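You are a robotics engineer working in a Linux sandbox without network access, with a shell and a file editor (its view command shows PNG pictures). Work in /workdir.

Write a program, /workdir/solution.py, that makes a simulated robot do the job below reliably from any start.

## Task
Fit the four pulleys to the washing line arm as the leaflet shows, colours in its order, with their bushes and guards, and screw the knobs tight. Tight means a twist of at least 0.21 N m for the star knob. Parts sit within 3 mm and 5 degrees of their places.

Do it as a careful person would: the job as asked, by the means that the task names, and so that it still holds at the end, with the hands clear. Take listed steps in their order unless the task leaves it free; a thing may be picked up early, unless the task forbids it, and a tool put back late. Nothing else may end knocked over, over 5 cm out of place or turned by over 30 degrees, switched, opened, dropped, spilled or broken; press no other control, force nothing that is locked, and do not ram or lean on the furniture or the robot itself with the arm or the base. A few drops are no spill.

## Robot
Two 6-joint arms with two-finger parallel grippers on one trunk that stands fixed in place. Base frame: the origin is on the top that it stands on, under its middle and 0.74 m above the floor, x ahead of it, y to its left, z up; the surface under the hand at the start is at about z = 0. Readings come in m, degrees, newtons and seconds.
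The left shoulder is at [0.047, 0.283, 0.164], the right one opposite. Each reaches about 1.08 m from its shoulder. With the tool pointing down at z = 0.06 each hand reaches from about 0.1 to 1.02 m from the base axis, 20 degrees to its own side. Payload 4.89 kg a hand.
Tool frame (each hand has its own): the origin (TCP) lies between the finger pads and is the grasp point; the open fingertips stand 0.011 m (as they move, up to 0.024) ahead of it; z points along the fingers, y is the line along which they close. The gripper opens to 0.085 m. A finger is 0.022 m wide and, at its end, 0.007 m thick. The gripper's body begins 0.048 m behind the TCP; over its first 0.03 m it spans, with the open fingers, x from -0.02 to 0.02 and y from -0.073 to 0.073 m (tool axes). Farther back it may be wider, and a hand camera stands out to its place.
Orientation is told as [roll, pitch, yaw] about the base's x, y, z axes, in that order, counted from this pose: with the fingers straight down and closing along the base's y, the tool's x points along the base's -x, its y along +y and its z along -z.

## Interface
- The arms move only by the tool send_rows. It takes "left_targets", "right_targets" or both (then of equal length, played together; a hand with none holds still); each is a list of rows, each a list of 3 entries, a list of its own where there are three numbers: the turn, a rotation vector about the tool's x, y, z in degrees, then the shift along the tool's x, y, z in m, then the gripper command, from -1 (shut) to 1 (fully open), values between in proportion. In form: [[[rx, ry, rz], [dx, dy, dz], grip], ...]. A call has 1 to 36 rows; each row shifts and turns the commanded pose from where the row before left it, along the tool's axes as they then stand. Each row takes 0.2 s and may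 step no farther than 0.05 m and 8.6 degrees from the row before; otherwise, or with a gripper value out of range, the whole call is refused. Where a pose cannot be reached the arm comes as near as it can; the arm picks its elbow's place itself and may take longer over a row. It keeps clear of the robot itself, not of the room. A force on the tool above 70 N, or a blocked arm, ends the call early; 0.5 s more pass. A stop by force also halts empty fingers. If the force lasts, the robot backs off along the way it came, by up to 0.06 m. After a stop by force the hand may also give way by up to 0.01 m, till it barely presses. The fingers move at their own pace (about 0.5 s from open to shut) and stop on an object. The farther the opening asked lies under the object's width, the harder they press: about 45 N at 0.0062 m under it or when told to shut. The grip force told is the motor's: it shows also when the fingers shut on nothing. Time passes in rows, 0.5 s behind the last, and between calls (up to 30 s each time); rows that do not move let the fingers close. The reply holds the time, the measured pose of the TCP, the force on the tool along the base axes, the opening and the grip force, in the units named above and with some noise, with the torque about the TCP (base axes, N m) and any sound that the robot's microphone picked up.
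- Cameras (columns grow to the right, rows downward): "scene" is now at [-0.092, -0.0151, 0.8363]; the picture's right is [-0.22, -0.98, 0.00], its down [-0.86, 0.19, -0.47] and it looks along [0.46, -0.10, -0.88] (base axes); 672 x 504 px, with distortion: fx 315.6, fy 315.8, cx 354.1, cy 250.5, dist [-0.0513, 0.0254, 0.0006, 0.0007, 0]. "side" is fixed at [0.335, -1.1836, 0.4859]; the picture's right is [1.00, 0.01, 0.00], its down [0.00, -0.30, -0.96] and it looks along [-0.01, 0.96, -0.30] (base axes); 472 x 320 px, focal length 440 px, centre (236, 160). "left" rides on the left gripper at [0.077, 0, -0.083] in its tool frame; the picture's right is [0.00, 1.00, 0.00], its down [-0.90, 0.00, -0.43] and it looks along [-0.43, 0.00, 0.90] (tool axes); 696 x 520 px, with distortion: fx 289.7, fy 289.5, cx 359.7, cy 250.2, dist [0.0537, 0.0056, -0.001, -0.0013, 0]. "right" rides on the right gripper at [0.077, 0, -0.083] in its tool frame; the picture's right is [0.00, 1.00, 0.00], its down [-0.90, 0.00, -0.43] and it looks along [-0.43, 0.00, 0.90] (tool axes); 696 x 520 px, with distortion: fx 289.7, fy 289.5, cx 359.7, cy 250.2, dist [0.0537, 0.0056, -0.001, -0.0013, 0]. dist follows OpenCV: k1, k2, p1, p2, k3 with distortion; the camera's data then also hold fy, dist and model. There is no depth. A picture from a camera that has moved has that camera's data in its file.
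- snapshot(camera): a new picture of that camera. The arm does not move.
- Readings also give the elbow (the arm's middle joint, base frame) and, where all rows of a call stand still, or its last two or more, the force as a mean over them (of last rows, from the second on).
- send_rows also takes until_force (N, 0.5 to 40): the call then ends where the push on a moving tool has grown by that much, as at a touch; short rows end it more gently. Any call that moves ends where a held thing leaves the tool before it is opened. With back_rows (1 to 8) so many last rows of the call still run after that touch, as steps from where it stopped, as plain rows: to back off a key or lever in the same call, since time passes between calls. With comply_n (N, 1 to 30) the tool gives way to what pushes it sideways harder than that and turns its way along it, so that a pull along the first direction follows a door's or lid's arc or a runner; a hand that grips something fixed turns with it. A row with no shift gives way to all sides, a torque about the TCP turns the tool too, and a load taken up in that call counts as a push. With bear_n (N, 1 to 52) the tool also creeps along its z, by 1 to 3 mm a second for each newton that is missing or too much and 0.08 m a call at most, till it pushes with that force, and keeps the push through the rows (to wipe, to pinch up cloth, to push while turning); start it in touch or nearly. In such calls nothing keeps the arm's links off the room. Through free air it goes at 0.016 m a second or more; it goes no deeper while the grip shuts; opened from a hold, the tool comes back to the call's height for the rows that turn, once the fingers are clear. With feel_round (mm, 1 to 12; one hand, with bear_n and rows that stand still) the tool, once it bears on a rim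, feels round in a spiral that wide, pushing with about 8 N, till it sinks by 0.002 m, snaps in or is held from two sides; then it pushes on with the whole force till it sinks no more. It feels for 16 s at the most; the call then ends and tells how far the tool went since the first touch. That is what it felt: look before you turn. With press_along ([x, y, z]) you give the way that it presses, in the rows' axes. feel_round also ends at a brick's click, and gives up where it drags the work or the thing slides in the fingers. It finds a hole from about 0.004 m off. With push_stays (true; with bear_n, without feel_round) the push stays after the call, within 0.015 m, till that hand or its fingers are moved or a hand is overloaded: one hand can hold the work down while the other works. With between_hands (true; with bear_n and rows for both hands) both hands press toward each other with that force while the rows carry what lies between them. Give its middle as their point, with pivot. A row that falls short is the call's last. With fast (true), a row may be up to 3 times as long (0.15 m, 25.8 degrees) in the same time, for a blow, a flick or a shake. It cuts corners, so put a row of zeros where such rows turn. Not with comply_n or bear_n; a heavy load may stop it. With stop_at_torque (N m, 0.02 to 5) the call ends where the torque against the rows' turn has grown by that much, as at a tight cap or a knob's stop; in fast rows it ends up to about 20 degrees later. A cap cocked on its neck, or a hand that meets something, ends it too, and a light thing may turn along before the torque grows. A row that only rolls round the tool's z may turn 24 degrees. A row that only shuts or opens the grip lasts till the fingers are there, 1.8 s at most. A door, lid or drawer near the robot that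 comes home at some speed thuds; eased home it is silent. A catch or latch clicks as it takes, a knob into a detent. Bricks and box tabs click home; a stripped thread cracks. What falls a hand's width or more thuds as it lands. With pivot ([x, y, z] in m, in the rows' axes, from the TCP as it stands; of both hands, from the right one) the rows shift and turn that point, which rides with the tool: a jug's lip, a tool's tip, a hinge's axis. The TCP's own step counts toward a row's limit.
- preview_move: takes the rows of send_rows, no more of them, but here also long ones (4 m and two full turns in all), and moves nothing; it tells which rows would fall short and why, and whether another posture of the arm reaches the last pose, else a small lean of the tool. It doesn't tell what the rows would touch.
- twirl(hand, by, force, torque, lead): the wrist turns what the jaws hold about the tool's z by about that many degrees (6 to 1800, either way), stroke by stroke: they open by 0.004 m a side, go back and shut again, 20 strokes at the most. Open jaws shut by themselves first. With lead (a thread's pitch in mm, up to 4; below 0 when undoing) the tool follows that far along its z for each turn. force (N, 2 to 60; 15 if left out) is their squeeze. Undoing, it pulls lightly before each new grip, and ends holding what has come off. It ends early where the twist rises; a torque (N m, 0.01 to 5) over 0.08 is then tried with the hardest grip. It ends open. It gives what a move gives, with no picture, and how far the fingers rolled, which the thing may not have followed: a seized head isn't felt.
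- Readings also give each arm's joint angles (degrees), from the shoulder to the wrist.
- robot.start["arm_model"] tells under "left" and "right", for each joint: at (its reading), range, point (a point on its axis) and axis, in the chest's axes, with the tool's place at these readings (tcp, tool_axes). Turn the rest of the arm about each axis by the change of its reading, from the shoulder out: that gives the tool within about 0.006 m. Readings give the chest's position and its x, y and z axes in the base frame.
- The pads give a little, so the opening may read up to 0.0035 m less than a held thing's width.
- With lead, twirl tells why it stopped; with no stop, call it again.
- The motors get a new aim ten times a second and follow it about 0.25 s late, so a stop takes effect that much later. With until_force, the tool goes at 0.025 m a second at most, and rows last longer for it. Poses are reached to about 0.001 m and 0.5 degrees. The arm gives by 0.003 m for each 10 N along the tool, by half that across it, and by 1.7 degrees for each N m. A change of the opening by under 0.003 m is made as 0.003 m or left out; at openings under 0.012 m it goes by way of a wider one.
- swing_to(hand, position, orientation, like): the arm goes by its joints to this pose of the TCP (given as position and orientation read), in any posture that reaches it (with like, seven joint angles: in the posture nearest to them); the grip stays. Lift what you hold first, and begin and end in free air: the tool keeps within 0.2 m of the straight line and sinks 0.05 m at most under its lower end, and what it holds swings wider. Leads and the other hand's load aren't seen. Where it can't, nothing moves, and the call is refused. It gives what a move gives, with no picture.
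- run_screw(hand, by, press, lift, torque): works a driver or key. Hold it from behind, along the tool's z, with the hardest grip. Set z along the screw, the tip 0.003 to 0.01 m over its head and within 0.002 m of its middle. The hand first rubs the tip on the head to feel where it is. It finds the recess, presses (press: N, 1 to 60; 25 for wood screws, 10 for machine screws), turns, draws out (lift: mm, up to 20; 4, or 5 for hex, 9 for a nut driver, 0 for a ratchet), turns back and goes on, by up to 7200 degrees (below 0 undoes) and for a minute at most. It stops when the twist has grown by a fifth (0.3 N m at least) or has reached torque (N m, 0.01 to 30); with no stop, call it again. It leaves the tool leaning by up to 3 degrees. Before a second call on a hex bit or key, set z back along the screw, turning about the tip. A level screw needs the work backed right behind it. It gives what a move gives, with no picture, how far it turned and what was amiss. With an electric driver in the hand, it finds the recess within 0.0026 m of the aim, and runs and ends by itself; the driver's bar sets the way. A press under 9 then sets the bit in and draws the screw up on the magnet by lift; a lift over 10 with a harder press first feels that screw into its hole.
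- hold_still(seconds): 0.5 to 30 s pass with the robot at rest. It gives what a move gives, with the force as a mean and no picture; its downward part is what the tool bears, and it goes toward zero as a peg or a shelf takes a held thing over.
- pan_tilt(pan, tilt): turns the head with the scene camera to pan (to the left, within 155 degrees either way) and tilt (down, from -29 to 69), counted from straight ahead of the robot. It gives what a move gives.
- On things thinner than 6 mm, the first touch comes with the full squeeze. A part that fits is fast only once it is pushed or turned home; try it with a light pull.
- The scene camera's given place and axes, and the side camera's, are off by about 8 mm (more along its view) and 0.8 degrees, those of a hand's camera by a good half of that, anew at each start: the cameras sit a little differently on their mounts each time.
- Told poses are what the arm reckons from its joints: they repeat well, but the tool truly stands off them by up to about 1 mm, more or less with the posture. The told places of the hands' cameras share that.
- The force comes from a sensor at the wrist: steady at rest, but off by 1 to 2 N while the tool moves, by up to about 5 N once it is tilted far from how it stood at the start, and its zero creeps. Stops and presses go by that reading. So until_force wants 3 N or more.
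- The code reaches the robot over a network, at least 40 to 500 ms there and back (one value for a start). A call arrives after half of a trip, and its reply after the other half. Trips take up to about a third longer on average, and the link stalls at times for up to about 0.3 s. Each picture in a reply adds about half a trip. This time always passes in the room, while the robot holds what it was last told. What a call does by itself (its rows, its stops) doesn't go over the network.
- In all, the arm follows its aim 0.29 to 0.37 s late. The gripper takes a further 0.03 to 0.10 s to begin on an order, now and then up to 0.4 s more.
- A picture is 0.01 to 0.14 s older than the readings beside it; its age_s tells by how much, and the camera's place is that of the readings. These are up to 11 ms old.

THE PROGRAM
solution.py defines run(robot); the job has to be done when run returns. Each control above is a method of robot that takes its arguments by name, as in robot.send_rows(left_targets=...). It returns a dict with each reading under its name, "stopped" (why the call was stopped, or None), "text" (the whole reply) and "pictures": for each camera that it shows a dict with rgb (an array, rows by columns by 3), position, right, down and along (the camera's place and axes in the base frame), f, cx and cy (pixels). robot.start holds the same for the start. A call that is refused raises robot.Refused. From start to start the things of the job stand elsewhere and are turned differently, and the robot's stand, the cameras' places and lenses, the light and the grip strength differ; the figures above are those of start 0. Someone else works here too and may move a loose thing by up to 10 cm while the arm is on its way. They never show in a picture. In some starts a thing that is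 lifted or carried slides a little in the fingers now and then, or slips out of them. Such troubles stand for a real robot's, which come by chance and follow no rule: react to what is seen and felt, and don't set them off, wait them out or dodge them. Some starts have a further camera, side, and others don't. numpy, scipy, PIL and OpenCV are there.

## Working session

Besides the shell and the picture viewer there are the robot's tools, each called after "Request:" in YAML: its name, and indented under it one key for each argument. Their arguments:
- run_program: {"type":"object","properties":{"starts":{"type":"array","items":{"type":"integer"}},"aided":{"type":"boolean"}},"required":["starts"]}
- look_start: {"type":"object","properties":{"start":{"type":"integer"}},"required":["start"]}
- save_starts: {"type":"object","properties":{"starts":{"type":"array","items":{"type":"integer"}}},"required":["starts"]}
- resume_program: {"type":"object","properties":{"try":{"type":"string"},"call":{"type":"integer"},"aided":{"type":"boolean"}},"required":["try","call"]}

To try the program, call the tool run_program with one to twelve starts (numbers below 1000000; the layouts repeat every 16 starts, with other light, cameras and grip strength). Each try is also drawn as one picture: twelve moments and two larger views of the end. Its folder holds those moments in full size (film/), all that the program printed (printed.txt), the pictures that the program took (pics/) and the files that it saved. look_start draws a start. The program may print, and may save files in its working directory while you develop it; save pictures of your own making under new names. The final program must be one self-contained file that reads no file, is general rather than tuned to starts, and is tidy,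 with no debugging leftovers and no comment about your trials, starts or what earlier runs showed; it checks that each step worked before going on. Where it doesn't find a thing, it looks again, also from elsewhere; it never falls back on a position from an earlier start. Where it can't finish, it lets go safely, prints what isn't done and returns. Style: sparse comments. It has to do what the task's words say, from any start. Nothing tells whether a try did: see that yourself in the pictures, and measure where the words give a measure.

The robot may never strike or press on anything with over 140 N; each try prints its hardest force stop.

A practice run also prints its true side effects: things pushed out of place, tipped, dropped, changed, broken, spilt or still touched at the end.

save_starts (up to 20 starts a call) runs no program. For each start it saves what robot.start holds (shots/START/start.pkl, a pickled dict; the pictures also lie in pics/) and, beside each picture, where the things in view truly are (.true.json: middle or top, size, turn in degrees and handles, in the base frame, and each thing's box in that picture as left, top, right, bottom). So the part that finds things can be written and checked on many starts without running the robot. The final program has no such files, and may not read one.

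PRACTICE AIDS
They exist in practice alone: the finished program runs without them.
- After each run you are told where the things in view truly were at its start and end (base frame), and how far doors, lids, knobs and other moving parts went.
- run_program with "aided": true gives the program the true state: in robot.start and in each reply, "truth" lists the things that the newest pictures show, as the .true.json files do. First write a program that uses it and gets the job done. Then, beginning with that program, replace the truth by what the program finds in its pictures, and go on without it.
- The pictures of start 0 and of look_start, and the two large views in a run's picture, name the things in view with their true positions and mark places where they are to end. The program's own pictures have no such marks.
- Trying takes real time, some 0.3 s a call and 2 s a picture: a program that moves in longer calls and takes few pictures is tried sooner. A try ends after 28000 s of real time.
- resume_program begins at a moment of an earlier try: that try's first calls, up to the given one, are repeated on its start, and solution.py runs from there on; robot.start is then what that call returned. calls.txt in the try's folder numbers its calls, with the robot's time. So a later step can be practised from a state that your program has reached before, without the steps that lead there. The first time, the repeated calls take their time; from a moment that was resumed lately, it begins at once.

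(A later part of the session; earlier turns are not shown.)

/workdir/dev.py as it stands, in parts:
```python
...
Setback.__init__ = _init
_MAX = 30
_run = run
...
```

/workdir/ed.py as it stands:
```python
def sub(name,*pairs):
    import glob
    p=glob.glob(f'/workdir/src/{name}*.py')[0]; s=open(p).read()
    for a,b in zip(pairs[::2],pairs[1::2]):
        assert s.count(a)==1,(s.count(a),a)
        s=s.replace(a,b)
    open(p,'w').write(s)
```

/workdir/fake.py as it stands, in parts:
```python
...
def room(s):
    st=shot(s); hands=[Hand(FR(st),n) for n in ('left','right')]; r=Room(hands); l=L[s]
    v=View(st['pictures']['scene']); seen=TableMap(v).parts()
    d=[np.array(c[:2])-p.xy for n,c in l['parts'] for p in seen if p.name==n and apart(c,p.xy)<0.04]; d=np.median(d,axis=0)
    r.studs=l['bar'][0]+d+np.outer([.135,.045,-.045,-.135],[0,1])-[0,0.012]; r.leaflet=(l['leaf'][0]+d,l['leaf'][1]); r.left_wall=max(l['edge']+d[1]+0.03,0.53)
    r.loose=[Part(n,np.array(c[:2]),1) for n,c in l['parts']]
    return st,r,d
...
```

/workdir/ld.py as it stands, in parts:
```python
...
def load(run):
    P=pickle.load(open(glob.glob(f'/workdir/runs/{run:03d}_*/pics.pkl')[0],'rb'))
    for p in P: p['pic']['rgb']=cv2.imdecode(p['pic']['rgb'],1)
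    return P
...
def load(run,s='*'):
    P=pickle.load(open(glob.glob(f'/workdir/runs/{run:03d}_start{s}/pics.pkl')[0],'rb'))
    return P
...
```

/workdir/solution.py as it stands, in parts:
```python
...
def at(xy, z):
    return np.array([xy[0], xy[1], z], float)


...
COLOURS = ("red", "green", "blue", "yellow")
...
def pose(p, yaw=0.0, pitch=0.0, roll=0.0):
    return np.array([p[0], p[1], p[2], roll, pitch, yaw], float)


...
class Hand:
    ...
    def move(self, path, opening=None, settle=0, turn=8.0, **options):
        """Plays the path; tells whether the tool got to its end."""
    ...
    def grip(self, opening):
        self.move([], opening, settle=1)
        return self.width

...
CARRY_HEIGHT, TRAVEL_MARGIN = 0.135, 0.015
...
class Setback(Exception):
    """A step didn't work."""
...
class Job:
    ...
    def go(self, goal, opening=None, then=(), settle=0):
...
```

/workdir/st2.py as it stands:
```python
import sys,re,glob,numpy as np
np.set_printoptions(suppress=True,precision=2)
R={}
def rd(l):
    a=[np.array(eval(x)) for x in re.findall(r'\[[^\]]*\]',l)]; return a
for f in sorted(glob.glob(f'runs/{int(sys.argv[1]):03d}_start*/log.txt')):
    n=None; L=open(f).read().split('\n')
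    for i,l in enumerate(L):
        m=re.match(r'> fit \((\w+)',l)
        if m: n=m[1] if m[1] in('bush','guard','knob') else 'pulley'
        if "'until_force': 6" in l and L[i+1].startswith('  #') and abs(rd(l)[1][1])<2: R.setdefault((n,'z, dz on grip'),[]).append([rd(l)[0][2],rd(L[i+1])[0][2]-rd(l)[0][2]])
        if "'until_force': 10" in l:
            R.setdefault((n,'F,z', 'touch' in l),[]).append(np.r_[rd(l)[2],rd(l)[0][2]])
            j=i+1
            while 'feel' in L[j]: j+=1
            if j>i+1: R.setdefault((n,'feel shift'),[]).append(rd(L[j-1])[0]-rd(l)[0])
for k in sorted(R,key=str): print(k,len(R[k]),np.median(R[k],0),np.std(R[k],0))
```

Request:
run_program:
  starts: [51,67,71,68,70,76,79,65,66,72]
  aided: true

```text
start 51: the program ran to its end; ended at 1046 s after 555 calls; force stops 0; side effects: none; picture: runs/015_start51/film.png
truly, at the start (base frame, m): brass bush middle [0.406, 0.358, 0.011], turned 123.0 degrees; green pulley middle [0.211, 0.01, 0.009], turned -70.0 degrees; line guard middle [0.188, -0.091, 0.008], turned 50.0 degrees; brass bush middle [0.23, 0.22, 0.011], turned 138.0 degrees; red pulley middle [0.379, -0.065, 0.009], turned -101.0 degrees; line guard middle [0.325, -0.439, 0.008], turned -43.0 degrees; brass bush middle [0.297, 0.273, 0.011], turned 82.0 degrees; blue pulley middle [0.386, 0.161, 0.009], turned 96.0 degrees; line guard middle [0.198, -0.209, 0.008], turned -128.0 degrees; brass bush middle [0.312, 0.321, 0.011], turned 153.0 degrees; yellow pulley middle [0.167, 0.367, 0.009], turned 162.0 degrees; line guard middle [0.551, -0.303, 0.008], turned 154.0 degrees; star knob middle [0.315, -0.27, 0.01], turned 60.0 degrees; star knob middle [0.469, -0.015, 0.01], turned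 -100.0 degrees; star knob middle [0.158, -0.364, 0.01], turned -88.0 degrees; star knob middle [0.404, -0.22, 0.01], turned 48.0 degrees
truly, at the end (base frame, m): brass bush middle [0.305, -0.08, 0.031], turned 152.0 degrees; green pulley middle [0.305, 0.099, 0.031], turned -86.0 degrees; line guard middle [0.305, 0.1, 0.045], turned 36.0 degrees; brass bush middle [0.305, -0.17, 0.031], turned 47.0 degrees; red pulley middle [0.306, 0.011, 0.031], turned -116.0 degrees; line guard middle [0.305, -0.169, 0.045], turned -90.0 degrees; blue pulley middle [0.306, -0.08, 0.031], turned 141.0 degrees; line guard middle [0.305, -0.08, 0.045], turned 54.0 degrees; yellow pulley middle [0.306, -0.17, 0.031], turned 67.0 degrees; line guard middle [0.305, 0.011, 0.045], turned -177.0 degrees; star knob middle [0.305, -0.08, 0.062], turned -56.0 degrees; star knob middle [0.305, 0.1, 0.062], turned -69.0 degrees; star knob middle [0.305, -0.17, 0.062], turned -17.0 degrees; star knob middle [0.305, 0.01, 0.062], turned -10.0 degrees
end 1046s
z [31, 31, 45, 31, 31, 45, 31, 45, 31, 45, 62, 62, 62, 62] tilts []
guard for stud 3: it didn't come up with the hand
All four pulleys are fitted and their knobs are tight.
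real 1134 cpu 73

start 67: the program ran to its end; ended at 889 s after 496 calls; force stops 1, the hardest at 70 N; side effects: none; picture: runs/015_start67/film.png
truly, at the start (base frame, m): brass bush middle [0.406, 0.357, 0.011], turned 123.0 degrees; green pulley middle [0.211, 0.01, 0.009], turned -70.0 degrees; line guard middle [0.188, -0.091, 0.008], turned 50.0 degrees; brass bush middle [0.23, 0.22, 0.011], turned 138.0 degrees; red pulley middle [0.379, -0.065, 0.009], turned -101.0 degrees; line guard middle [0.325, -0.439, 0.008], turned -43.0 degrees; brass bush middle [0.297, 0.273, 0.011], turned 82.0 degrees; blue pulley middle [0.386, 0.161, 0.009], turned 96.0 degrees; line guard middle [0.198, -0.209, 0.008], turned -128.0 degrees; brass bush middle [0.312, 0.321, 0.011], turned 153.0 degrees; yellow pulley middle [0.167, 0.367, 0.009], turned 162.0 degrees; line guard middle [0.551, -0.303, 0.008], turned 154.0 degrees; star knob middle [0.315, -0.27, 0.01], turned 60.0 degrees; star knob middle [0.469, -0.015, 0.01], turned -100.0 degrees; star knob middle [0.157, -0.364, 0.01], turned -88.0 degrees; star knob middle [0.404, -0.22, 0.01], turned 48.0 degrees
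truly, at the end (base frame, m): brass bush middle [0.305, -0.08, 0.031], turned 151.0 degrees; green pulley middle [0.305, 0.1, 0.031], turned -85.0 degrees; line guard middle [0.305, 0.1, 0.045], turned 35.0 degrees; brass bush middle [0.305, -0.17, 0.031], turned 47.0 degrees; red pulley middle [0.306, 0.011, 0.031], turned -116.0 degrees; line guard middle [0.305, -0.17, 0.045], turned -28.0 degrees; blue pulley middle [0.306, -0.08, 0.031], turned 141.0 degrees; line guard middle [0.305, -0.08, 0.045], turned 52.0 degrees; yellow pulley middle [0.305, -0.17, 0.031], turned 23.0 degrees; line guard middle [0.305, 0.01, 0.045], turned -177.0 degrees; star knob middle [0.305, -0.08, 0.062], turned -52.0 degrees; star knob middle [0.305, 0.1, 0.062], turned -65.0 degrees; star knob middle [0.305, -0.17, 0.062], turned -9.0 degrees; star knob middle [0.305, 0.01, 0.062], turned -6.0 degrees
end 889s
z [31, 31, 45, 31, 31, 45, 31, 45, 31, 45, 62, 62, 62, 62] tilts []
All four pulleys are fitted and their knobs are tight.
real 954 cpu 46

start 71: the program ran to its end; ended at 972 s after 559 calls; force stops 0; side effects: none; picture: runs/015_start71/film.png
truly, at the start (base frame, m): brass bush middle [0.091, 0.301, 0.011], turned 172.0 degrees; green pulley middle [0.378, 0.24, 0.009], turned 14.0 degrees; line guard middle [0.189, -0.315, 0.008], turned -41.0 degrees; brass bush middle [0.302, 0.25, 0.011], turned -126.0 degrees; red pulley middle [0.446, 0.323, 0.009], turned 155.0 degrees; line guard middle [0.365, -0.292, 0.008], turned 135.0 degrees; brass bush middle [0.37, -0.026, 0.011], turned 3.0 degrees; blue pulley middle [0.167, 0.086, 0.009], turned 151.0 degrees; line guard middle [0.394, -0.123, 0.008], turned -117.0 degrees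; brass bush middle [0.474, 0.009, 0.011], turned 28.0 degrees; yellow pulley middle [0.3, 0.414, 0.009], turned -55.0 degrees; line guard middle [0.341, -0.49, 0.008], turned 27.0 degrees; star knob middle [0.435, 0.142, 0.01], turned -124.0 degrees; star knob middle [0.166, -0.152, 0.01], turned -100.0 degrees; star knob middle [0.242, 0.157, 0.01], turned -166.0 degrees; star knob middle [0.416, -0.015, 0.01], turned 5.0 degrees
truly, at the end (base frame, m): brass bush middle [0.305, -0.17, 0.031], turned -171.0 degrees; green pulley middle [0.305, 0.1, 0.031], turned -30.0 degrees; line guard middle [0.305, -0.17, 0.045], turned 77.0 degrees; red pulley middle [0.306, 0.009, 0.031], turned 170.0 degrees; line guard middle [0.305, 0.01, 0.045], turned 150.0 degrees; brass bush middle [0.305, 0.1, 0.031], turned -28.0 degrees; blue pulley middle [0.305, -0.08, 0.031], turned 68.0 degrees; line guard middle [0.305, 0.1, 0.045], turned -132.0 degrees; brass bush middle [0.305, 0.01, 0.031], turned 28.0 degrees; yellow pulley middle [0.305, -0.17, 0.031], turned 0.0 degrees; line guard middle [0.305, -0.08, 0.045], turned 40.0 degrees; star knob middle [0.305, 0.01, 0.062], turned -129.0 degrees; star knob middle [0.305, -0.08, 0.062], turned -7.0 degrees; star knob middle [0.305, -0.17, 0.062], turned -71.0 degrees; star knob middle [0.305, 0.1, 0.062], turned 41.0 degrees
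end 972s
z [31, 31, 45, 31, 45, 31, 31, 45, 31, 31, 45, 62, 62, 62, 62] tilts []
blue pulley for stud 3: it isn't under the hand
All four pulleys are fitted and their knobs are tight.
real 1024 cpu 58

start 68: the program ran to its end; ended at 1093 s after 570 calls; force stops 0; side effects: none; picture: runs/015_start68/film.png
truly, at the start (base frame, m): brass bush middle [0.216, 0.095, 0.011], turned -159.0 degrees; green pulley middle [0.463, 0.24, 0.009], turned 34.0 degrees; line guard middle [0.283, -0.485, 0.008], turned -159.0 degrees; brass bush middle [0.359, 0.075, 0.011], turned 45.0 degrees; red pulley middle [0.12, 0.17, 0.009], turned -122.0 degrees; line guard middle [0.454, -0.261, 0.008], turned -84.0 degrees; brass bush middle [0.432, -0.012, 0.011], turned -95.0 degrees; blue pulley middle [0.201, -0.026, 0.009], turned -1.0 degrees; line guard middle [0.19, -0.144, 0.008], turned -48.0 degrees; brass bush middle [0.471, 0.044, 0.011], turned 65.0 degrees; yellow pulley middle [0.539, 0.124, 0.009], turned -42.0 degrees; line guard middle [0.164, -0.258, 0.008], turned 25.0 degrees; star knob middle [0.324, 0.15, 0.01], turned -76.0 degrees; star knob middle [0.378, -0.266, 0.01], turned -114.0 degrees; star knob middle [0.537, -0.427, 0.01], turned 171.0 degrees; star knob middle [0.423, -0.094, 0.01], turned -123.0 degrees
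truly, at the end (base frame, m): brass bush middle [0.305, -0.09, 0.031], turned -175.0 degrees; green pulley middle [0.304, -0.001, 0.031], turned 49.0 degrees; line guard middle [0.305, -0.27, 0.045], turned 141.0 degrees; brass bush middle [0.305, -0.27, 0.031], turned -31.0 degrees; line guard middle [0.305, -0.09, 0.045], turned -129.0 degrees; brass bush middle [0.305, 0.0, 0.031], turned -67.0 degrees; blue pulley middle [0.304, -0.18, 0.031], turned -16.0 degrees; line guard middle [0.305, 0.0, 0.045], turned -104.0 degrees; brass bush middle [0.305, -0.18, 0.031], turned 66.0 degrees; yellow pulley middle [0.305, -0.271, 0.031], turned -12.0 degrees; line guard middle [0.305, -0.18, 0.045], turned 144.0 degrees; star knob middle [0.305, -0.18, 0.062], turned -130.0 degrees; star knob middle [0.305, 0.0, 0.062], turned -87.0 degrees; star knob middle [0.305, -0.27, 0.062], turned 158.0 degrees; star knob middle [0.305, -0.09, 0.062], turned 171.0 degrees
end 1092s
z [31, 31, 45, 31, 45, 31, 31, 45, 31, 31, 45, 62, 62, 62, 62] tilts []
guard for stud 1: it didn't come up with the hand
All four pulleys are fitted and their knobs are tight.
real 1205 cpu 76

start 70: the program ran to its end; ended at 911 s after 495 calls; force stops 0; side effects: none; picture: runs/015_start70/film.png
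truly, at the start (base frame, m): brass bush middle [0.251, 0.238, 0.011], turned -23.0 degrees; green pulley middle [0.28, 0.318, 0.009], turned -33.0 degrees; line guard middle [0.285, -0.433, 0.008], turned 175.0 degrees; brass bush middle [0.22, 0.023, 0.011], turned 153.0 degrees; red pulley middle [0.535, 0.257, 0.009], turned 89.0 degrees; line guard middle [0.332, -0.32, 0.008], turned -110.0 degrees; brass bush middle [0.427, 0.051, 0.011], turned -109.0 degrees; blue pulley middle [0.564, 0.162, 0.009], turned -152.0 degrees; line guard middle [0.461, -0.309, 0.008], turned 45.0 degrees; brass bush middle [0.453, -0.164, 0.011], turned 44.0 degrees; yellow pulley middle [0.368, 0.329, 0.009], turned -121.0 degrees; line guard middle [0.149, -0.318, 0.008], turned -140.0 degrees; star knob middle [0.367, 0.009, 0.01], turned -3.0 degrees; star knob middle [0.429, -0.031, 0.01], turned -170.0 degrees; star knob middle [0.504, -0.075, 0.01], turned 98.0 degrees; star knob middle [0.209, -0.084, 0.01], turned -147.0 degrees
truly, at the end (base frame, m): brass bush middle [0.305, -0.17, 0.031], turned -103.0 degrees; green pulley middle [0.306, 0.101, 0.031], turned -33.0 degrees; line guard middle [0.305, -0.08, 0.045], turned -165.0 degrees; brass bush middle [0.305, 0.01, 0.031], turned 140.0 degrees; red pulley middle [0.306, 0.011, 0.031], turned 103.0 degrees; line guard middle [0.305, 0.1, 0.045], turned -84.0 degrees; brass bush middle [0.305, 0.1, 0.031], turned -124.0 degrees; blue pulley middle [0.304, -0.08, 0.031], turned -136.0 degrees; line guard middle [0.305, 0.01, 0.045], turned 74.0 degrees; brass bush middle [0.305, -0.08, 0.031], turned 44.0 degrees; yellow pulley middle [0.306, -0.17, 0.031], turned -91.0 degrees; line guard middle [0.305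, -0.17, 0.045], turned 9.0 degrees; star knob middle [0.305, 0.1, 0.062], turned 169.0 degrees; star knob middle [0.305, 0.01, 0.062], turned 155.0 degrees; star knob middle [0.305, -0.17, 0.062], turned 40.0 degrees; star knob middle [0.305, -0.08, 0.062], turned 172.0 degrees
end 911s
z [31, 31, 45, 31, 31, 45, 31, 31, 45, 31, 31, 45, 62, 62, 62, 62] tilts []
guard for stud 1: it isn't under the hand
All four pulleys are fitted and their knobs are tight.
real 988 cpu 42

start 76: the program ran to its end; ended at 1205 s after 580 calls; force stops 0; side effects: none; picture: runs/015_start76/film.png
truly, at the start (base frame, m): brass bush middle [0.385, 0.133, 0.011], turned -73.0 degrees; green pulley middle [0.339, 0.502, 0.009], turned 171.0 degrees; line guard middle [0.359, -0.233, 0.008], turned -124.0 degrees; brass bush middle [0.443, 0.419, 0.011], turned -13.0 degrees; red pulley middle [0.204, 0.304, 0.009], turned -2.0 degrees; line guard middle [0.098, -0.276, 0.008], turned 66.0 degrees; brass bush middle [0.487, 0.108, 0.011], turned 37.0 degrees; blue pulley middle [0.432, 0.302, 0.009], turned -90.0 degrees; line guard middle [0.107, -0.104, 0.008], turned -123.0 degrees; brass bush middle [0.434, 0.126, 0.011], turned -178.0 degrees; yellow pulley middle [0.32, 0.398, 0.009], turned 82.0 degrees; line guard middle [0.157, 0.042, 0.008], turned -104.0 degrees; star knob middle [0.464, -0.17, 0.01], turned -53.0 degrees; star knob middle [0.26, -0.272, 0.01], turned 7.0 degrees; star knob middle [0.203, 0.141, 0.01], turned 6.0 degrees; star knob middle [0.254, -0.035, 0.01], turned -154.0 degrees
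truly, at the end (base frame, m): brass bush middle [0.305, 0.2, 0.031], turned -103.0 degrees; green pulley middle [0.306, 0.2, 0.031], turned -175.0 degrees; line guard middle [0.305, 0.02, 0.045], turned -109.0 degrees; brass bush middle [0.305, -0.07, 0.031], turned 34.0 degrees; red pulley middle [0.305, 0.111, 0.031], turned -142.0 degrees; line guard middle [0.305, -0.07, 0.045], turned 143.0 degrees; brass bush middle [0.305, 0.02, 0.031], turned 36.0 degrees; blue pulley middle [0.305, 0.019, 0.031], turned -54.0 degrees; line guard middle [0.305, 0.11, 0.045], turned -153.0 degrees; brass bush middle [0.305, 0.11, 0.031], turned 171.0 degrees; yellow pulley middle [0.305, -0.07, 0.031], turned 112.0 degrees; line guard middle [0.305, 0.2, 0.045], turned -30.0 degrees; star knob middle [0.305, 0.11, 0.062], turned -78.0 degrees; star knob middle [0.305, 0.02, 0.062], turned 104.0 degrees; star knob middle [0.305, 0.2, 0.062], turned -65.0 degrees; star knob middle [0.305, -0.07, 0.062], turned -9.0 degrees
end 1204s
z [31, 31, 45, 31, 31, 45, 31, 31, 45, 31, 31, 45, 62, 62, 62, 62] tilts []
rd for stud 4: the arm stopped on its way (stopped in row
All four pulleys are fitted and their knobs are tight.
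real 1211 cpu 66

start 79: the program ran to its end; ended at 1117 s after 544 calls; force stops 0; side effects: none; picture: runs/015_start79/film.png
truly, at the start (base frame, m): brass bush middle [0.353, 0.381, 0.011], turned -115.0 degrees; green pulley middle [0.159, 0.087, 0.009], turned -91.0 degrees; line guard middle [0.318, -0.38, 0.008], turned -24.0 degrees; brass bush middle [0.295, 0.003, 0.011], turned -90.0 degrees; red pulley middle [0.247, 0.322, 0.009], turned -25.0 degrees; line guard middle [0.111, -0.157, 0.008], turned 104.0 degrees; brass bush middle [0.421, 0.112, 0.011], turned -71.0 degrees; blue pulley middle [0.132, 0.261, 0.009], turned -126.0 degrees; line guard middle [0.206, -0.453, 0.008], turned -86.0 degrees; brass bush middle [0.476, -0.206, 0.011], turned 7.0 degrees; yellow pulley middle [0.402, 0.295, 0.009], turned 158.0 degrees; line guard middle [0.374, -0.249, 0.008], turned -38.0 degrees; star knob middle [0.137, 0.008, 0.01], turned -50.0 degrees; star knob middle [0.321, 0.121, 0.01], turned -47.0 degrees; star knob middle [0.185, -0.273, 0.01], turned -24.0 degrees; star knob middle [0.358, -0.112, 0.01], turned -16.0 degrees
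truly, at the end (base frame, m): brass bush middle [0.255, 0.06, 0.031], turned -114.0 degrees; green pulley middle [0.255, 0.149, 0.031], turned -47.0 degrees; line guard middle [0.256, 0.06, 0.045], turned 20.0 degrees; brass bush middle [0.255, -0.03, 0.031], turned 91.0 degrees; red pulley middle [0.255, 0.06, 0.031], turned 50.0 degrees; line guard middle [0.255, -0.03, 0.045], turned 105.0 degrees; brass bush middle [0.255, 0.15, 0.031], turned -89.0 degrees; blue pulley middle [0.255, -0.03, 0.031], turned -130.0 degrees; line guard middle [0.255, -0.12, 0.045], turned -75.0 degrees; brass bush middle [0.255, -0.12, 0.031], turned -30.0 degrees; yellow pulley middle [0.256, -0.12, 0.031], turned -173.0 degrees; line guard middle [0.255, 0.15, 0.045], turned -37.0 degrees; star knob middle [0.255, -0.03, 0.062], turned 147.0 degrees; star knob middle [0.255, 0.06, 0.062], turned 103.0 degrees; star knob middle [0.255, -0.12, 0.062], turned 111.0 degrees; star knob middle [0.255, 0.15, 0.062], turned -73.0 degrees
end 1116s
z [31, 31, 45, 31, 45, 31, 31, 45, 31, 31, 45, 62, 62, 62, 62] tilts []
bush for stud 1: it isn't under the hand
All four pulleys are fitted and their knobs are tight.
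real 1195 cpu 53

start 65: the program ran to its end; ended at 970 s after 480 calls; force stops 0; side effects: none; picture: runs/015_start65/film.png
truly, at the start (base frame, m): brass bush middle [0.394, -0.004, 0.011], turned -21.0 degrees; green pulley middle [0.27, 0.199, 0.009], turned -42.0 degrees; line guard middle [0.408, -0.254, 0.008], turned -120.0 degrees; brass bush middle [0.422, -0.116, 0.011], turned 107.0 degrees; red pulley middle [0.36, 0.213, 0.009], turned 179.0 degrees; line guard middle [0.308, -0.392, 0.008], turned -40.0 degrees; brass bush middle [0.359, -0.11, 0.011], turned 20.0 degrees; blue pulley middle [0.515, 0.218, 0.009], turned -88.0 degrees; line guard middle [0.157, -0.493, 0.008], turned 102.0 degrees; brass bush middle [0.454, 0.052, 0.011], turned 19.0 degrees; yellow pulley middle [0.171, 0.261, 0.009], turned 11.0 degrees; line guard middle [0.415, -0.451, 0.008], turned -149.0 degrees; star knob middle [0.124, -0.092, 0.01], turned 33.0 degrees; star knob middle [0.225, -0.154, 0.01], turned -163.0 degrees; star knob middle [0.507, -0.046, 0.01], turned -38.0 degrees; star knob middle [0.507, -0.174, 0.01], turned 145.0 degrees
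truly, at the end (base frame, m): brass bush middle [0.305, 0.0, 0.031], turned -33.0 degrees; green pulley middle [0.305, 0.001, 0.031], turned -42.0 degrees; line guard middle [0.305, 0.0, 0.045], turned -75.0 degrees; brass bush middle [0.305, -0.18, 0.031], turned 94.0 degrees; red pulley middle [0.306, -0.09, 0.031], turned 179.0 degrees; line guard middle [0.305, -0.18, 0.045], turned -39.0 degrees; brass bush middle [0.305, -0.09, 0.031], turned -9.0 degrees; blue pulley middle [0.305, -0.18, 0.031], turned -58.0 degrees; line guard middle [0.305, -0.27, 0.045], turned -73.0 degrees; brass bush middle [0.305, -0.27, 0.031], turned 33.0 degrees; yellow pulley middle [0.305, -0.27, 0.031], turned -74.0 degrees; line guard middle [0.305, -0.09, 0.045], turned -118.0 degrees; star knob middle [0.305, -0.27, 0.062], turned -70.0 degrees; star knob middle [0.305, 0.0, 0.062], turned -133.0 degrees; star knob middle [0.305, -0.09, 0.062], turned -22.0 degrees; star knob middle [0.305, -0.18, 0.062], turned -179.0 degrees
end 969s
z [31, 31, 45, 31, 31, 45, 31, 31, 45, 31, 31, 45, 62, 62, 62, 62] tilts []
All four pulleys are fitted and their knobs are tight.
real 1102 cpu 40

start 66: the program ran to its end; ended at 1146 s after 528 calls; force stops 0; side effects: none; picture: runs/015_start66/film.png
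truly, at the start (base frame, m): brass bush middle [0.308, 0.175, 0.011], turned -173.0 degrees; green pulley middle [0.084, 0.149, 0.009], turned -54.0 degrees; line guard middle [0.22, -0.263, 0.008], turned -61.0 degrees; brass bush middle [0.407, -0.062, 0.011], turned 83.0 degrees; red pulley middle [0.145, 0.025, 0.009], turned -148.0 degrees; line guard middle [0.448, -0.293, 0.008], turned 173.0 degrees; brass bush middle [0.39, 0.174, 0.011], turned 37.0 degrees; blue pulley middle [0.274, 0.487, 0.009], turned -79.0 degrees; line guard middle [0.322, -0.248, 0.008], turned -68.0 degrees; brass bush middle [0.071, -0.067, 0.011], turned 96.0 degrees; yellow pulley middle [0.423, 0.25, 0.009], turned 21.0 degrees; line guard middle [0.403, -0.413, 0.008], turned -58.0 degrees; star knob middle [0.155, -0.055, 0.01], turned -122.0 degrees; star knob middle [0.411, -0.209, 0.01], turned 64.0 degrees; star knob middle [0.107, -0.128, 0.01], turned 134.0 degrees; star knob middle [0.323, -0.172, 0.01], turned 24.0 degrees
truly, at the end (base frame, m): brass bush middle [0.255, 0.06, 0.031], turned 141.0 degrees; green pulley middle [0.255, 0.15, 0.031], turned -167.0 degrees; line guard middle [0.255, -0.12, 0.045], turned 89.0 degrees; brass bush middle [0.255, 0.15, 0.031], turned 53.0 degrees; red pulley middle [0.255, 0.061, 0.031], turned 77.0 degrees; line guard middle [0.255, 0.06, 0.045], turned -157.0 degrees; brass bush middle [0.255, -0.03, 0.031], turned 87.0 degrees; blue pulley middle [0.256, -0.029, 0.031], turned -135.0 degrees; line guard middle [0.255, 0.15, 0.045], turned -83.0 degrees; brass bush middle [0.255, -0.12, 0.031], turned 107.0 degrees; yellow pulley middle [0.254, -0.12, 0.031], turned 22.0 degrees; line guard middle [0.255, -0.03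, 0.045], turned -73.0 degrees; star knob middle [0.255, -0.03, 0.062], turned 172.0 degrees; star knob middle [0.255, 0.06, 0.062], turned 47.0 degrees; star knob middle [0.255, -0.12, 0.062], turned -128.0 degrees; star knob middle [0.255, 0.15, 0.062], turned -130.0 degrees
end 1145s
z [31, 31, 45, 31, 31, 45, 31, 31, 45, 31, 31, 45, 62, 62, 62, 62] tilts []
bush for stud 1: it isn't under the hand
All four pulleys are fitted and their knobs are tight.
real 1176 cpu 47

start 72: the program ran to its end; ended at 957 s after 484 calls; force stops 0; side effects: none; picture: runs/015_start72/film.png
truly, at the start (base frame, m): brass bush middle [0.405, 0.359, 0.011], turned 18.0 degrees; green pulley middle [0.106, 0.264, 0.009], turned -109.0 degrees; line guard middle [0.184, -0.14, 0.008], turned -55.0 degrees; brass bush middle [0.421, 0.183, 0.011], turned 2.0 degrees; red pulley middle [0.227, 0.449, 0.009], turned 24.0 degrees; line guard middle [0.217, -0.3, 0.008], turned 110.0 degrees; brass bush middle [0.379, -0.039, 0.011], turned 29.0 degrees; blue pulley middle [0.223, 0.311, 0.009], turned 174.0 degrees; line guard middle [0.4, 0.101, 0.008], turned -87.0 degrees; brass bush middle [0.222, 0.01, 0.011], turned 39.0 degrees; yellow pulley middle [0.432, 0.26, 0.009], turned 39.0 degrees; line guard middle [0.494, -0.174, 0.008], turned -86.0 degrees; star knob middle [0.203, 0.103, 0.01], turned -106.0 degrees; star knob middle [0.183, 0.194, 0.01], turned -166.0 degrees; star knob middle [0.143, 0.036, 0.01], turned 8.0 degrees; star knob middle [0.576, -0.272, 0.01], turned -155.0 degrees
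truly, at the end (base frame, m): brass bush middle [0.305, -0.07, 0.031], turned 47.0 degrees; green pulley middle [0.304, 0.201, 0.031], turned -125.0 degrees; line guard middle [0.305, 0.111, 0.045], turned -38.0 degrees; brass bush middle [0.305, 0.2, 0.031], turned 37.0 degrees; red pulley middle [0.306, 0.11, 0.031], turned 53.0 degrees; line guard middle [0.306, -0.07, 0.045], turned -26.0 degrees; brass bush middle [0.305, 0.021, 0.031], turned 6.0 degrees; blue pulley middle [0.304, 0.021, 0.031], turned 53.0 degrees; line guard middle [0.305, 0.2, 0.045], turned -104.0 degrees; brass bush middle [0.305, 0.11, 0.031], turned 25.0 degrees; yellow pulley middle [0.305, -0.07, 0.031], turned 54.0 degrees; line guard middle [0.305, 0.02, 0.045], turned -71.0 degrees; star knob middle [0.305, 0.2, 0.062], turned -67.0 degrees; star knob middle [0.305, -0.07, 0.062], turned 90.0 degrees; star knob middle [0.305, 0.11, 0.062], turned 170.0 degrees; star knob middle [0.305, 0.02, 0.062], turned 165.0 degrees
end 956s
z [31, 31, 45, 31, 31, 45, 31, 31, 45, 31, 31, 45, 62, 62, 62, 62] tilts []
All four pulleys are fitted and their knobs are tight.
real 1055 cpu 39
```

```bash
cd /workdir && cp -r src bak/v5; grep -n -B9 -A5 -m1 'stops so far' runs/015_start67/log.txt | cut -c1-330; grep -c 'stops so far' runs/015_start67/log.txt; python st2.py 15 | grep -i -E 'pulley|guard'
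```

```text
245-> fit (guard, 0)
246- = choose (guard(188,-91), [188.0 -91.3 30.8 0.0 0.0 -15.0])
247-  #172 322s send_ r  [187.2, -91.7, 137.5] [0.0, 0.0, -14.9] F [-0.3, -0.7, 0.9] Mz 0.0 w38.9 0.1 
248-  #173 pic 49 right
249- = examine guard(188,-91)
250- = choose (guard(188,-91), [188.1 -91.3 30.8 0.0 0.0 15.0])
251-  #174 325s send_ r  [187.5, -91.1, 57.7] [0.1, 0.0, 14.8] F [-0.9, -0.6, 0.5] Mz 0.01 w38.9 0.0 
252-  #175 pic 50 right
253-  #176 328s send_ r {'until_force': 6} [188.3, -91.8, 31.6] [0.1, 0.0, 14.8] F [0.0, -0.4, 0.4] Mz 0.0 w38.9 0.0 
254:  #177 328s send_ r  [188.2, -91.8, 31.4] [0.0, 0.0, 14.7] F [-0.4, -0.5, 1.3] Mz 0.01 w20.9 39.5 {'stopped': 'row 1: the force on the tool passed its limit at 70 N (the readings are from after the stop)', 'stops so far': '1, the hardest at 70 N'}
255-  #178 331s send_ r  [187.4, -91.8, 136.8] [0.0, 0.0, 14.7] F [-0.3, -0.6, -0.3] Mz 0.0 w20.9 40.3 {'stops so far': '1, the hardest at 70 N'}
256- = take True
257-  #179 333s send_ r  [304.8, 99.5, 134.1] [-0.2, -0.1, -0.2] F [-1.1, -0.8, 0.5] Mz 0.01 w20.9 40.0 {'stops so far': '1, the hardest at 70 N'}
258-  #180 pic 51 right
259- = swing ([305.2 99.4 102.5], 0, 0.5569)
169
('guard', 'F,z', False) 33 [-0.8 -0.9  5.2 68.3] [1.   1.06 1.58 0.18]
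('guard', 'F,z', True) 7 [-0.5 -0.6  1.1 68.7] [0.68 0.37 0.85 9.94]
('guard', 'feel shift') 3 [ -0.8  -0.1 -22.6] [0.22 0.9  5.89]
('guard', 'z, dz on grip') 43 [31.1  0.2] [0.33 0.32]
('pulley', 'F,z', False) 22 [-0.9  -0.9   4.65 45.8 ] [0.55 0.66 1.05 0.27]
('pulley', 'F,z', True) 18 [-0.1   0.    0.65 56.3 ] [0.41 0.33 0.77 4.25]
('pulley', 'feel shift') 16 [ -1.25  -0.2  -10.4 ] [1.06 0.7  2.6 ]
('pulley', 'z, dz on grip') 40 [22.7  0.3] [0.36 0.18]
```

```bash
cd /workdir; for r in 12 13 14; do python st2.py $r | grep -i -E "pulley', 'f|dz on" | grep -E 'pulley|guard'; echo; done; for r in 012 013 014 015; do echo $r $(cat runs/${r}_*/log.txt | grep -c "'bear_n': 12") $(cat runs/${r}_*/log.txt | grep -c "'bear_n': 30"); done
```

```text
('guard', 'z, dz on grip') 54 [32.05  0.  ] [0.38 0.18]
('pulley', 'F,z', False) 20 [-0.65 -0.5   4.15 46.1 ] [0.57 0.6  1.07 0.26]
('pulley', 'F,z', True) 27 [ 0.1 -0.1  0.4 56.3] [0.62 0.36 0.77 5.  ]
('pulley', 'feel shift') 22 [ -1.25  -0.1  -10.6 ] [0.7  0.77 2.66]
('pulley', 'z, dz on grip') 47 [23.   0.2] [0.42 0.2 ]

('guard', 'z, dz on grip') 50 [31.1  0.2] [0.39 0.34]
('pulley', 'F,z', False) 28 [-0.85 -0.3   4.4  45.85] [0.66 0.89 1.14 0.28]
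('pulley', 'F,z', True) 18 [-0.05 -0.1   0.6  56.05] [0.41 0.43 0.67 3.91]
('pulley', 'feel shift') 15 [ -0.7  -0.5 -10.3] [0.74 0.82 0.26]
('pulley', 'z, dz on grip') 48 [22.75  0.2 ] [0.32 0.19]

('guard', 'z, dz on grip') 33 [31.   0.3] [0.37 0.44]
('pulley', 'F,z', False) 23 [-1.2 -0.6  4.8 45.9] [0.8  0.67 1.57 0.29]
('pulley', 'F,z', True) 9 [-0.2 -0.2  0.6 56.3] [0.45 0.45 0.36 4.41]
('pulley', 'feel shift') 7 [ -0.8   0.4 -10.6] [0.45 0.81 0.31]
('pulley', 'z, dz on grip') 32 [22.9   0.35] [0.36 0.14]

012 2 1
013 1 0
014 0 0
015 1 0
```

```bash
cd /workdir && cat > t.py <<'E'
from ed import sub
sub('a_','0.021, 0.0068, 0.037','0.021, 0.0079, 0.037')
E
python t.py
cat > exp6.py <<'E'


TRIES = 6
_check, _fit, _state = Job.check_load, Job.fit, {}
def _dropping(self):
    hand = self.hand
    if _state.pop('drop', False):
        rnd = _state['rnd']; name = hand.load.name
        xy = self.room.studs.mean(0) + rnd.uniform((-0.04, -0.16), (0.04, 0.17))
        self.go(pose(at(xy, CARRY_HEIGHT)), settle=2)
        hand.grip(hand.width + 0.012); hand.move([], settle=6); hand.grip(0)
        T = [t for c in (hand.name, 'scene') for t in self.robot.snapshot(camera=c)['truth'] if name in t['name']]
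        print('DROP', name, np.round((xy - self.room.studs[0]) * 1000).tolist(), sorted({(*np.round((np.array(t['centre']) - at(self.room.studs[0], 0)) * 1000).astype(int).tolist(), t['tilt']) for t in T}))
        raise Setback('dropped')
    _check(self)
def _fitting(self, name, stud):
    _state.setdefault('rnd', np.random.default_rng(int(self.robot.start['pictures']['scene']['f'] * 1000)))
    if (name, stud) in _state: return False
    _state[name, stud] = 1
    _state['drop'] = stud == 3 or (stud == 1 and name in COLOURS) or (stud == 2 and len(self.room.stacks[3]) < len(self.room.stacks[2]))
    r = _fit(self, name, stud); print('FIT', name, stud, r); return r
Job.check_load, Job.fit = _dropping, _fitting
E
sed -i 's/^_MAX = 30/_MAX = 45/' dev.py; cat src/*.py exp6.py dev.py > solution.py; python -c "import solution"
```

```text
(no output)
```

Request:
run_program:
  starts: [80,81,86,88,89,90]
  aided: true

```text
start 80: the program ran to its end; ended at 1275 s after 835 calls; force stops 0; side effects: none; picture: runs/016_start80/film.png
truly, at the start (base frame, m): brass bush middle [0.431, 0.262, 0.011], turned -167.0 degrees; green pulley middle [0.268, 0.24, 0.009], turned 111.0 degrees; line guard middle [0.302, -0.312, 0.008], turned -36.0 degrees; brass bush middle [0.44, -0.004, 0.011], turned -180.0 degrees; red pulley middle [0.346, 0.384, 0.009], turned -63.0 degrees; line guard middle [0.113, -0.151, 0.008], turned -170.0 degrees; brass bush middle [0.529, 0.002, 0.011], turned 157.0 degrees; blue pulley middle [0.581, 0.186, 0.009], turned -157.0 degrees; line guard middle [0.416, -0.292, 0.008], turned -105.0 degrees; brass bush middle [0.421, 0.046, 0.011], turned 30.0 degrees; yellow pulley middle [0.16, 0.033, 0.009], turned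 97.0 degrees; line guard middle [0.173, -0.333, 0.008], turned -98.0 degrees; star knob middle [0.394, -0.207, 0.01], turned -78.0 degrees; star knob middle [0.235, 0.061, 0.01], turned 119.0 degrees; star knob middle [0.435, -0.102, 0.01], turned 147.0 degrees; star knob middle [0.218, -0.058, 0.01], turned 99.0 degrees
truly, at the end (base frame, m): brass bush middle [0.305, -0.08, 0.031], turned -149.0 degrees; green pulley middle [0.304, 0.1, 0.031], turned -175.0 degrees; line guard middle [0.305, 0.1, 0.045], turned 9.0 degrees; brass bush middle [0.305, 0.01, 0.031], turned 166.0 degrees; red pulley middle [0.305, 0.009, 0.031], turned 86.0 degrees; line guard middle [0.305, -0.08, 0.045], turned -170.0 degrees; brass bush middle [0.305, -0.17, 0.031], turned -62.0 degrees; blue pulley middle [0.306, -0.08, 0.031], turned -82.0 degrees; line guard middle [0.305, 0.01, 0.045], turned -90.0 degrees; brass bush middle [0.305, 0.1, 0.031], turned 13.0 degrees; yellow pulley middle [0.306, -0.17, 0.032], turned -66.0 degrees; line guard middle [0.305, -0.17, 0.045], turned -54.0 degrees; star knob middle [0.302, -0.127, 0.034], turned -124.0 degrees; star knob middle [0.305, 0.1, 0.062], turned -68.0 degrees; star knob middle [0.305, -0.08, 0.062], turned 113.0 degrees; star knob middle [0.305, 0.01, 0.062], turned 52.0 degrees
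end 1275s
z [31, 31, 45, 31, 31, 45, 31, 31, 45, 31, 32, 45, 34, 62, 62, 62] tilts [180, 50]
erent from
knob for stud 4: none was found that a hand can take
FIT knob 3 False
Not done: tight knob on stud 4
real 1279 cpu 106

start 81: the program ran to its end; ended at 1298 s after 720 calls; force stops 1, the hardest at 70 N; side effects: none; picture: runs/016_start81/film.png
truly, at the start (base frame, m): brass bush middle [0.394, -0.004, 0.011], turned -21.0 degrees; green pulley middle [0.27, 0.199, 0.009], turned -42.0 degrees; line guard middle [0.408, -0.253, 0.008], turned -120.0 degrees; brass bush middle [0.422, -0.116, 0.011], turned 107.0 degrees; red pulley middle [0.36, 0.213, 0.009], turned 179.0 degrees; line guard middle [0.308, -0.392, 0.008], turned -40.0 degrees; brass bush middle [0.359, -0.11, 0.011], turned 20.0 degrees; blue pulley middle [0.515, 0.218, 0.009], turned -88.0 degrees; line guard middle [0.157, -0.493, 0.008], turned 102.0 degrees; brass bush middle [0.454, 0.052, 0.011], turned 19.0 degrees; yellow pulley middle [0.171, 0.261, 0.009], turned 11.0 degrees; line guard middle [0.416, -0.451, 0.008], turned -149.0 degrees; star knob middle [0.124, -0.092, 0.01], turned 33.0 degrees; star knob middle [0.225, -0.154, 0.01], turned -163.0 degrees; star knob middle [0.507, -0.045, 0.01], turned -38.0 degrees; star knob middle [0.507, -0.174, 0.01], turned 145.0 degrees
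truly, at the end (base frame, m): brass bush middle [0.305, 0.0, 0.031], turned -37.0 degrees; green pulley middle [0.304, 0.0, 0.032], turned -42.0 degrees; line guard middle [0.305, 0.001, 0.045], turned -135.0 degrees; brass bush middle [0.305, -0.18, 0.031], turned 92.0 degrees; red pulley middle [0.306, -0.091, 0.031], turned 23.0 degrees; line guard middle [0.305, -0.18, 0.045], turned -37.0 degrees; brass bush middle [0.305, -0.09, 0.031], turned 47.0 degrees; blue pulley middle [0.305, -0.18, 0.031], turned -58.0 degrees; line guard middle [0.306, -0.27, 0.045], turned -99.0 degrees; brass bush middle [0.305, -0.27, 0.031], turned 122.0 degrees; yellow pulley middle [0.305, -0.269, 0.031], turned -83.0 degrees; line guard middle [0.305, -0.09, 0.045], turned -118.0 degrees; star knob middle [0.305, -0.27, 0.062], turned 114.0 degrees; star knob middle [0.305, 0.0, 0.062], turned -128.0 degrees; star knob middle [0.305, -0.18, 0.062], turned -7.0 degrees; star knob middle [0.305, -0.09, 0.062], turned 112.0 degrees
end 1298s
z [31, 32, 45, 31, 31, 45, 31, 31, 45, 31, 31, 45, 62, 62, 62, 62] tilts [180]
, -91, 62, 0), (
knob for stud 4: dropped
FIT knob 3 True
All four pulleys are fitted and their knobs are tight.
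real 1348 cpu 83

start 86: the program ran to its end; ended at 1337 s after 764 calls; force stops 0; side effects: none; picture: runs/016_start86/film.png
truly, at the start (base frame, m): brass bush middle [0.251, 0.238, 0.011], turned -23.0 degrees; green pulley middle [0.28, 0.318, 0.009], turned -33.0 degrees; line guard middle [0.284, -0.433, 0.008], turned 175.0 degrees; brass bush middle [0.22, 0.023, 0.011], turned 153.0 degrees; red pulley middle [0.535, 0.257, 0.009], turned 89.0 degrees; line guard middle [0.332, -0.32, 0.008], turned -110.0 degrees; brass bush middle [0.427, 0.051, 0.011], turned -109.0 degrees; blue pulley middle [0.564, 0.162, 0.009], turned -152.0 degrees; line guard middle [0.461, -0.309, 0.008], turned 45.0 degrees; brass bush middle [0.453, -0.164, 0.011], turned 44.0 degrees; yellow pulley middle [0.368, 0.329, 0.009], turned -121.0 degrees; line guard middle [0.149, -0.318, 0.008], turned -140.0 degrees; star knob middle [0.367, 0.009, 0.01], turned -3.0 degrees; star knob middle [0.429, -0.031, 0.01], turned -170.0 degrees; star knob middle [0.504, -0.075, 0.01], turned 98.0 degrees; star knob middle [0.209, -0.084, 0.01], turned -147.0 degrees
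truly, at the end (base frame, m): brass bush middle [0.305, -0.17, 0.031], turned 136.0 degrees; green pulley middle [0.306, 0.1, 0.031], turned -33.0 degrees; line guard middle [0.305, -0.08, 0.045], turned 180.0 degrees; brass bush middle [0.305, 0.01, 0.031], turned 111.0 degrees; red pulley middle [0.306, 0.01, 0.031], turned 57.0 degrees; line guard middle [0.305, 0.1, 0.045], turned -125.0 degrees; brass bush middle [0.305, 0.1, 0.031], turned -133.0 degrees; blue pulley middle [0.304, -0.08, 0.031], turned -138.0 degrees; line guard middle [0.305, 0.01, 0.045], turned 72.0 degrees; brass bush middle [0.305, -0.08, 0.031], turned 1.0 degrees; yellow pulley middle [0.306, -0.17, 0.031], turned 25.0 degrees; line guard middle [0.305, -0.17, 0.045], turned 58.0 degrees; star knob middle [0.305, 0.1, 0.062], turned 168.0 degrees; star knob middle [0.305, -0.08, 0.062], turned 169.0 degrees; star knob middle [0.305, -0.17, 0.062], turned 111.0 degrees; star knob middle [0.305, 0.01, 0.062], turned 162.0 degrees
end 1337s
z [31, 31, 45, 31, 31, 45, 31, 31, 45, 31, 31, 45, 62, 62, 62, 62] tilts [180]
(0, -90, 62, 0),
knob for stud 4: dropped
FIT knob 3 True
All four pulleys are fitted and their knobs are tight.
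real 1349 cpu 96

start 88: the program ran to its end; ended at 1311 s after 704 calls; force stops 0; side effects: none; picture: runs/016_start88/film.png
truly, at the start (base frame, m): brass bush middle [0.405, 0.359, 0.011], turned 18.0 degrees; green pulley middle [0.106, 0.263, 0.009], turned -109.0 degrees; line guard middle [0.184, -0.14, 0.008], turned -55.0 degrees; brass bush middle [0.421, 0.183, 0.011], turned 2.0 degrees; red pulley middle [0.227, 0.449, 0.009], turned 24.0 degrees; line guard middle [0.216, -0.3, 0.008], turned 110.0 degrees; brass bush middle [0.379, -0.039, 0.011], turned 29.0 degrees; blue pulley middle [0.224, 0.311, 0.009], turned 174.0 degrees; line guard middle [0.4, 0.101, 0.008], turned -87.0 degrees; brass bush middle [0.222, 0.01, 0.011], turned 39.0 degrees; yellow pulley middle [0.432, 0.26, 0.009], turned 39.0 degrees; line guard middle [0.494, -0.174, 0.008], turned -86.0 degrees; star knob middle [0.203, 0.103, 0.01], turned -106.0 degrees; star knob middle [0.183, 0.194, 0.01], turned -166.0 degrees; star knob middle [0.143, 0.035, 0.01], turned 8.0 degrees; star knob middle [0.576, -0.272, 0.01], turned -155.0 degrees
truly, at the end (base frame, m): brass bush middle [0.305, 0.02, 0.031], turned -58.0 degrees; green pulley middle [0.305, 0.2, 0.031], turned -128.0 degrees; line guard middle [0.306, 0.11, 0.045], turned -65.0 degrees; brass bush middle [0.305, 0.2, 0.031], turned 36.0 degrees; red pulley middle [0.305, 0.111, 0.031], turned 125.0 degrees; line guard middle [0.305, 0.02, 0.045], turned -26.0 degrees; brass bush middle [0.305, 0.11, 0.031], turned 1.0 degrees; blue pulley middle [0.305, 0.02, 0.031], turned 48.0 degrees; line guard middle [0.305, 0.2, 0.045], turned -103.0 degrees; brass bush middle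 [0.32, 0.065, 0.031], turned -124.0 degrees; yellow pulley middle [0.432, 0.26, 0.009], turned 39.0 degrees; line guard middle [0.269, 0.098, 0.03], turned -113.0 degrees; star knob middle [0.305, 0.2, 0.062], turned -66.0 degrees; star knob middle [0.305, 0.02, 0.062], turned 91.0 degrees; star knob middle [0.305, 0.11, 0.062], turned 173.0 degrees; star knob middle [-0.046, 0.152, 0.01], turned 2.0 degrees
end 1310s
z [31, 31, 45, 31, 31, 45, 31, 31, 45, 31, 9, 30, 62, 62, 62, 10] tilts [180, 180, 65, 180]
22, -5, 1
knob for stud 3: dropped
FIT knob 2 True
Not done: bush on stud 4, pulley on stud 4, guard on stud 4,
real 1326 cpu 102

start 89: the program ran to its end; ended at 1155 s after 672 calls; force stops 0; side effects: none; picture: runs/016_start89/film.png
truly, at the start (base frame, m): brass bush middle [0.374, -0.016, 0.011], turned -37.0 degrees; green pulley middle [0.171, -0.151, 0.009], turned -22.0 degrees; line guard middle [0.128, -0.539, 0.008], turned 170.0 degrees; brass bush middle [0.209, -0.252, 0.011], turned -64.0 degrees; red pulley middle [0.231, 0.25, 0.009], turned 95.0 degrees; line guard middle [0.175, -0.36, 0.008], turned -1.0 degrees; brass bush middle [0.484, 0.146, 0.011], turned 41.0 degrees; blue pulley middle [0.399, -0.105, 0.009], turned -4.0 degrees; line guard middle [0.46, -0.42, 0.008], turned -109.0 degrees; brass bush middle [0.44, -0.323, 0.011], turned -87.0 degrees; yellow pulley middle [0.221, 0.094, 0.009], turned -6.0 degrees; line guard middle [0.237, -0.497, 0.008], turned -96.0 degrees; star knob middle [0.499, -0.261, 0.01], turned -95.0 degrees; star knob middle [0.289, -0.378, 0.01], turned 50.0 degrees; star knob middle [0.42, 0.043, 0.01], turned -20.0 degrees; star knob middle [0.417, -0.216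, 0.01], turned 164.0 degrees
truly, at the end (base frame, m): green pulley middle [0.305, 0.0, 0.031], turned -22.0 degrees; line guard middle [0.305, -0.18, 0.045], turned 125.0 degrees; brass bush middle [0.338, -0.061, 0.01], turned -135.0 degrees; red pulley middle [0.304, -0.09, 0.031], turned 88.0 degrees; line guard middle [0.305, -0.09, 0.045], turned 142.0 degrees; blue pulley middle [0.304, -0.18, 0.031], turned 171.0 degrees; line guard middle [0.305, 0.001, 0.045], turned -34.0 degrees; brass bush middle [0.305, -0.18, 0.031], turned -69.0 degrees; yellow pulley middle [0.221, 0.094, 0.009], turned -6.0 degrees; line guard middle [0.455, -0.361, 0.008], turned 151.0 degrees; star knob middle [0.456, -0.019, 0.016], turned -30.0 degrees; star knob middle [0.305, -0.18, 0.062], turned 174.0 degrees; star knob middle [0.305, -0.09, 0.062], turned -77.0 degrees; star knob middle [0.305, 0.0, 0.062], turned 111.0 degrees
end 1155s
z [31, 45, 10, 31, 45, 31, 45, 31, 9, 8, 16, 62, 62, 62] tilts [107, 180, 90]
0, 62, 0)
knob for stud 3: dropped
FIT knob 2 True
Not done: bush on stud 4, pulley on stud 4, guard on stud 4,
real 1203 cpu 104

start 90: the program ran to its end; ended at 1465 s after 775 calls; force stops 0; side effects: none; picture: runs/016_start90/film.png
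truly, at the start (base frame, m): brass bush middle [0.428, 0.194, 0.011], turned 41.0 degrees; green pulley middle [0.257, 0.277, 0.009], turned 52.0 degrees; line guard middle [0.293, -0.273, 0.008], turned -179.0 degrees; brass bush middle [0.383, 0.077, 0.011], turned -93.0 degrees; red pulley middle [0.466, -0.066, 0.009], turned -9.0 degrees; line guard middle [0.334, -0.446, 0.008], turned -25.0 degrees; brass bush middle [0.49, -0.179, 0.011], turned -74.0 degrees; blue pulley middle [0.105, 0.007, 0.009], turned -163.0 degrees; line guard middle [0.187, -0.075, 0.008], turned -13.0 degrees; brass bush middle [0.389, -0.136, 0.011], turned 157.0 degrees; yellow pulley middle [0.437, 0.335, 0.009], turned 143.0 degrees; line guard middle [0.458, -0.36, 0.008], turned -87.0 degrees; star knob middle [0.247, 0.1, 0.01], turned -68.0 degrees; star knob middle [0.101, -0.109, 0.01], turned -146.0 degrees; star knob middle [0.374, -0.329, 0.01], turned 34.0 degrees; star knob middle [0.371, -0.081, 0.01], turned 71.0 degrees
truly, at the end (base frame, m): brass bush middle [0.305, -0.17, 0.031], turned 163.0 degrees; green pulley middle [0.304, 0.1, 0.031], turned -24.0 degrees; line guard middle [0.305, 0.01, 0.045], turned -75.0 degrees; brass bush middle [0.305, 0.1, 0.031], turned -64.0 degrees; red pulley middle [0.305, 0.01, 0.031], turned -51.0 degrees; line guard middle [0.305, -0.17, 0.045], turned -28.0 degrees; brass bush middle [0.305, -0.08, 0.031], turned -83.0 degrees; blue pulley middle [0.306, -0.08, 0.031], turned -99.0 degrees; line guard middle [0.305, 0.1, 0.045], turned -28.0 degrees; brass bush middle [0.305, 0.01, 0.031], turned 106.0 degrees; yellow pulley middle [0.304, -0.17, 0.031], turned -51.0 degrees; line guard middle [0.305, -0.08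, 0.045], turned -66.0 degrees; star knob middle [0.305, 0.01, 0.062], turned 98.0 degrees; star knob middle [0.305, -0.17, 0.062], turned -127.0 degrees; star knob middle [0.305, -0.08, 0.062], turned 167.0 degrees; star knob middle [0.305, 0.1, 0.062], turned -125.0 degrees
end 1464s
z [31, 31, 45, 31, 31, 45, 31, 31, 45, 31, 31, 45, 62, 62, 62, 62] tilts [180]
80), (-1, -181,
knob for stud 4: dropped
FIT knob 3 True
All four pulleys are fitted and their knobs are tight.
real 1549 cpu 108
```

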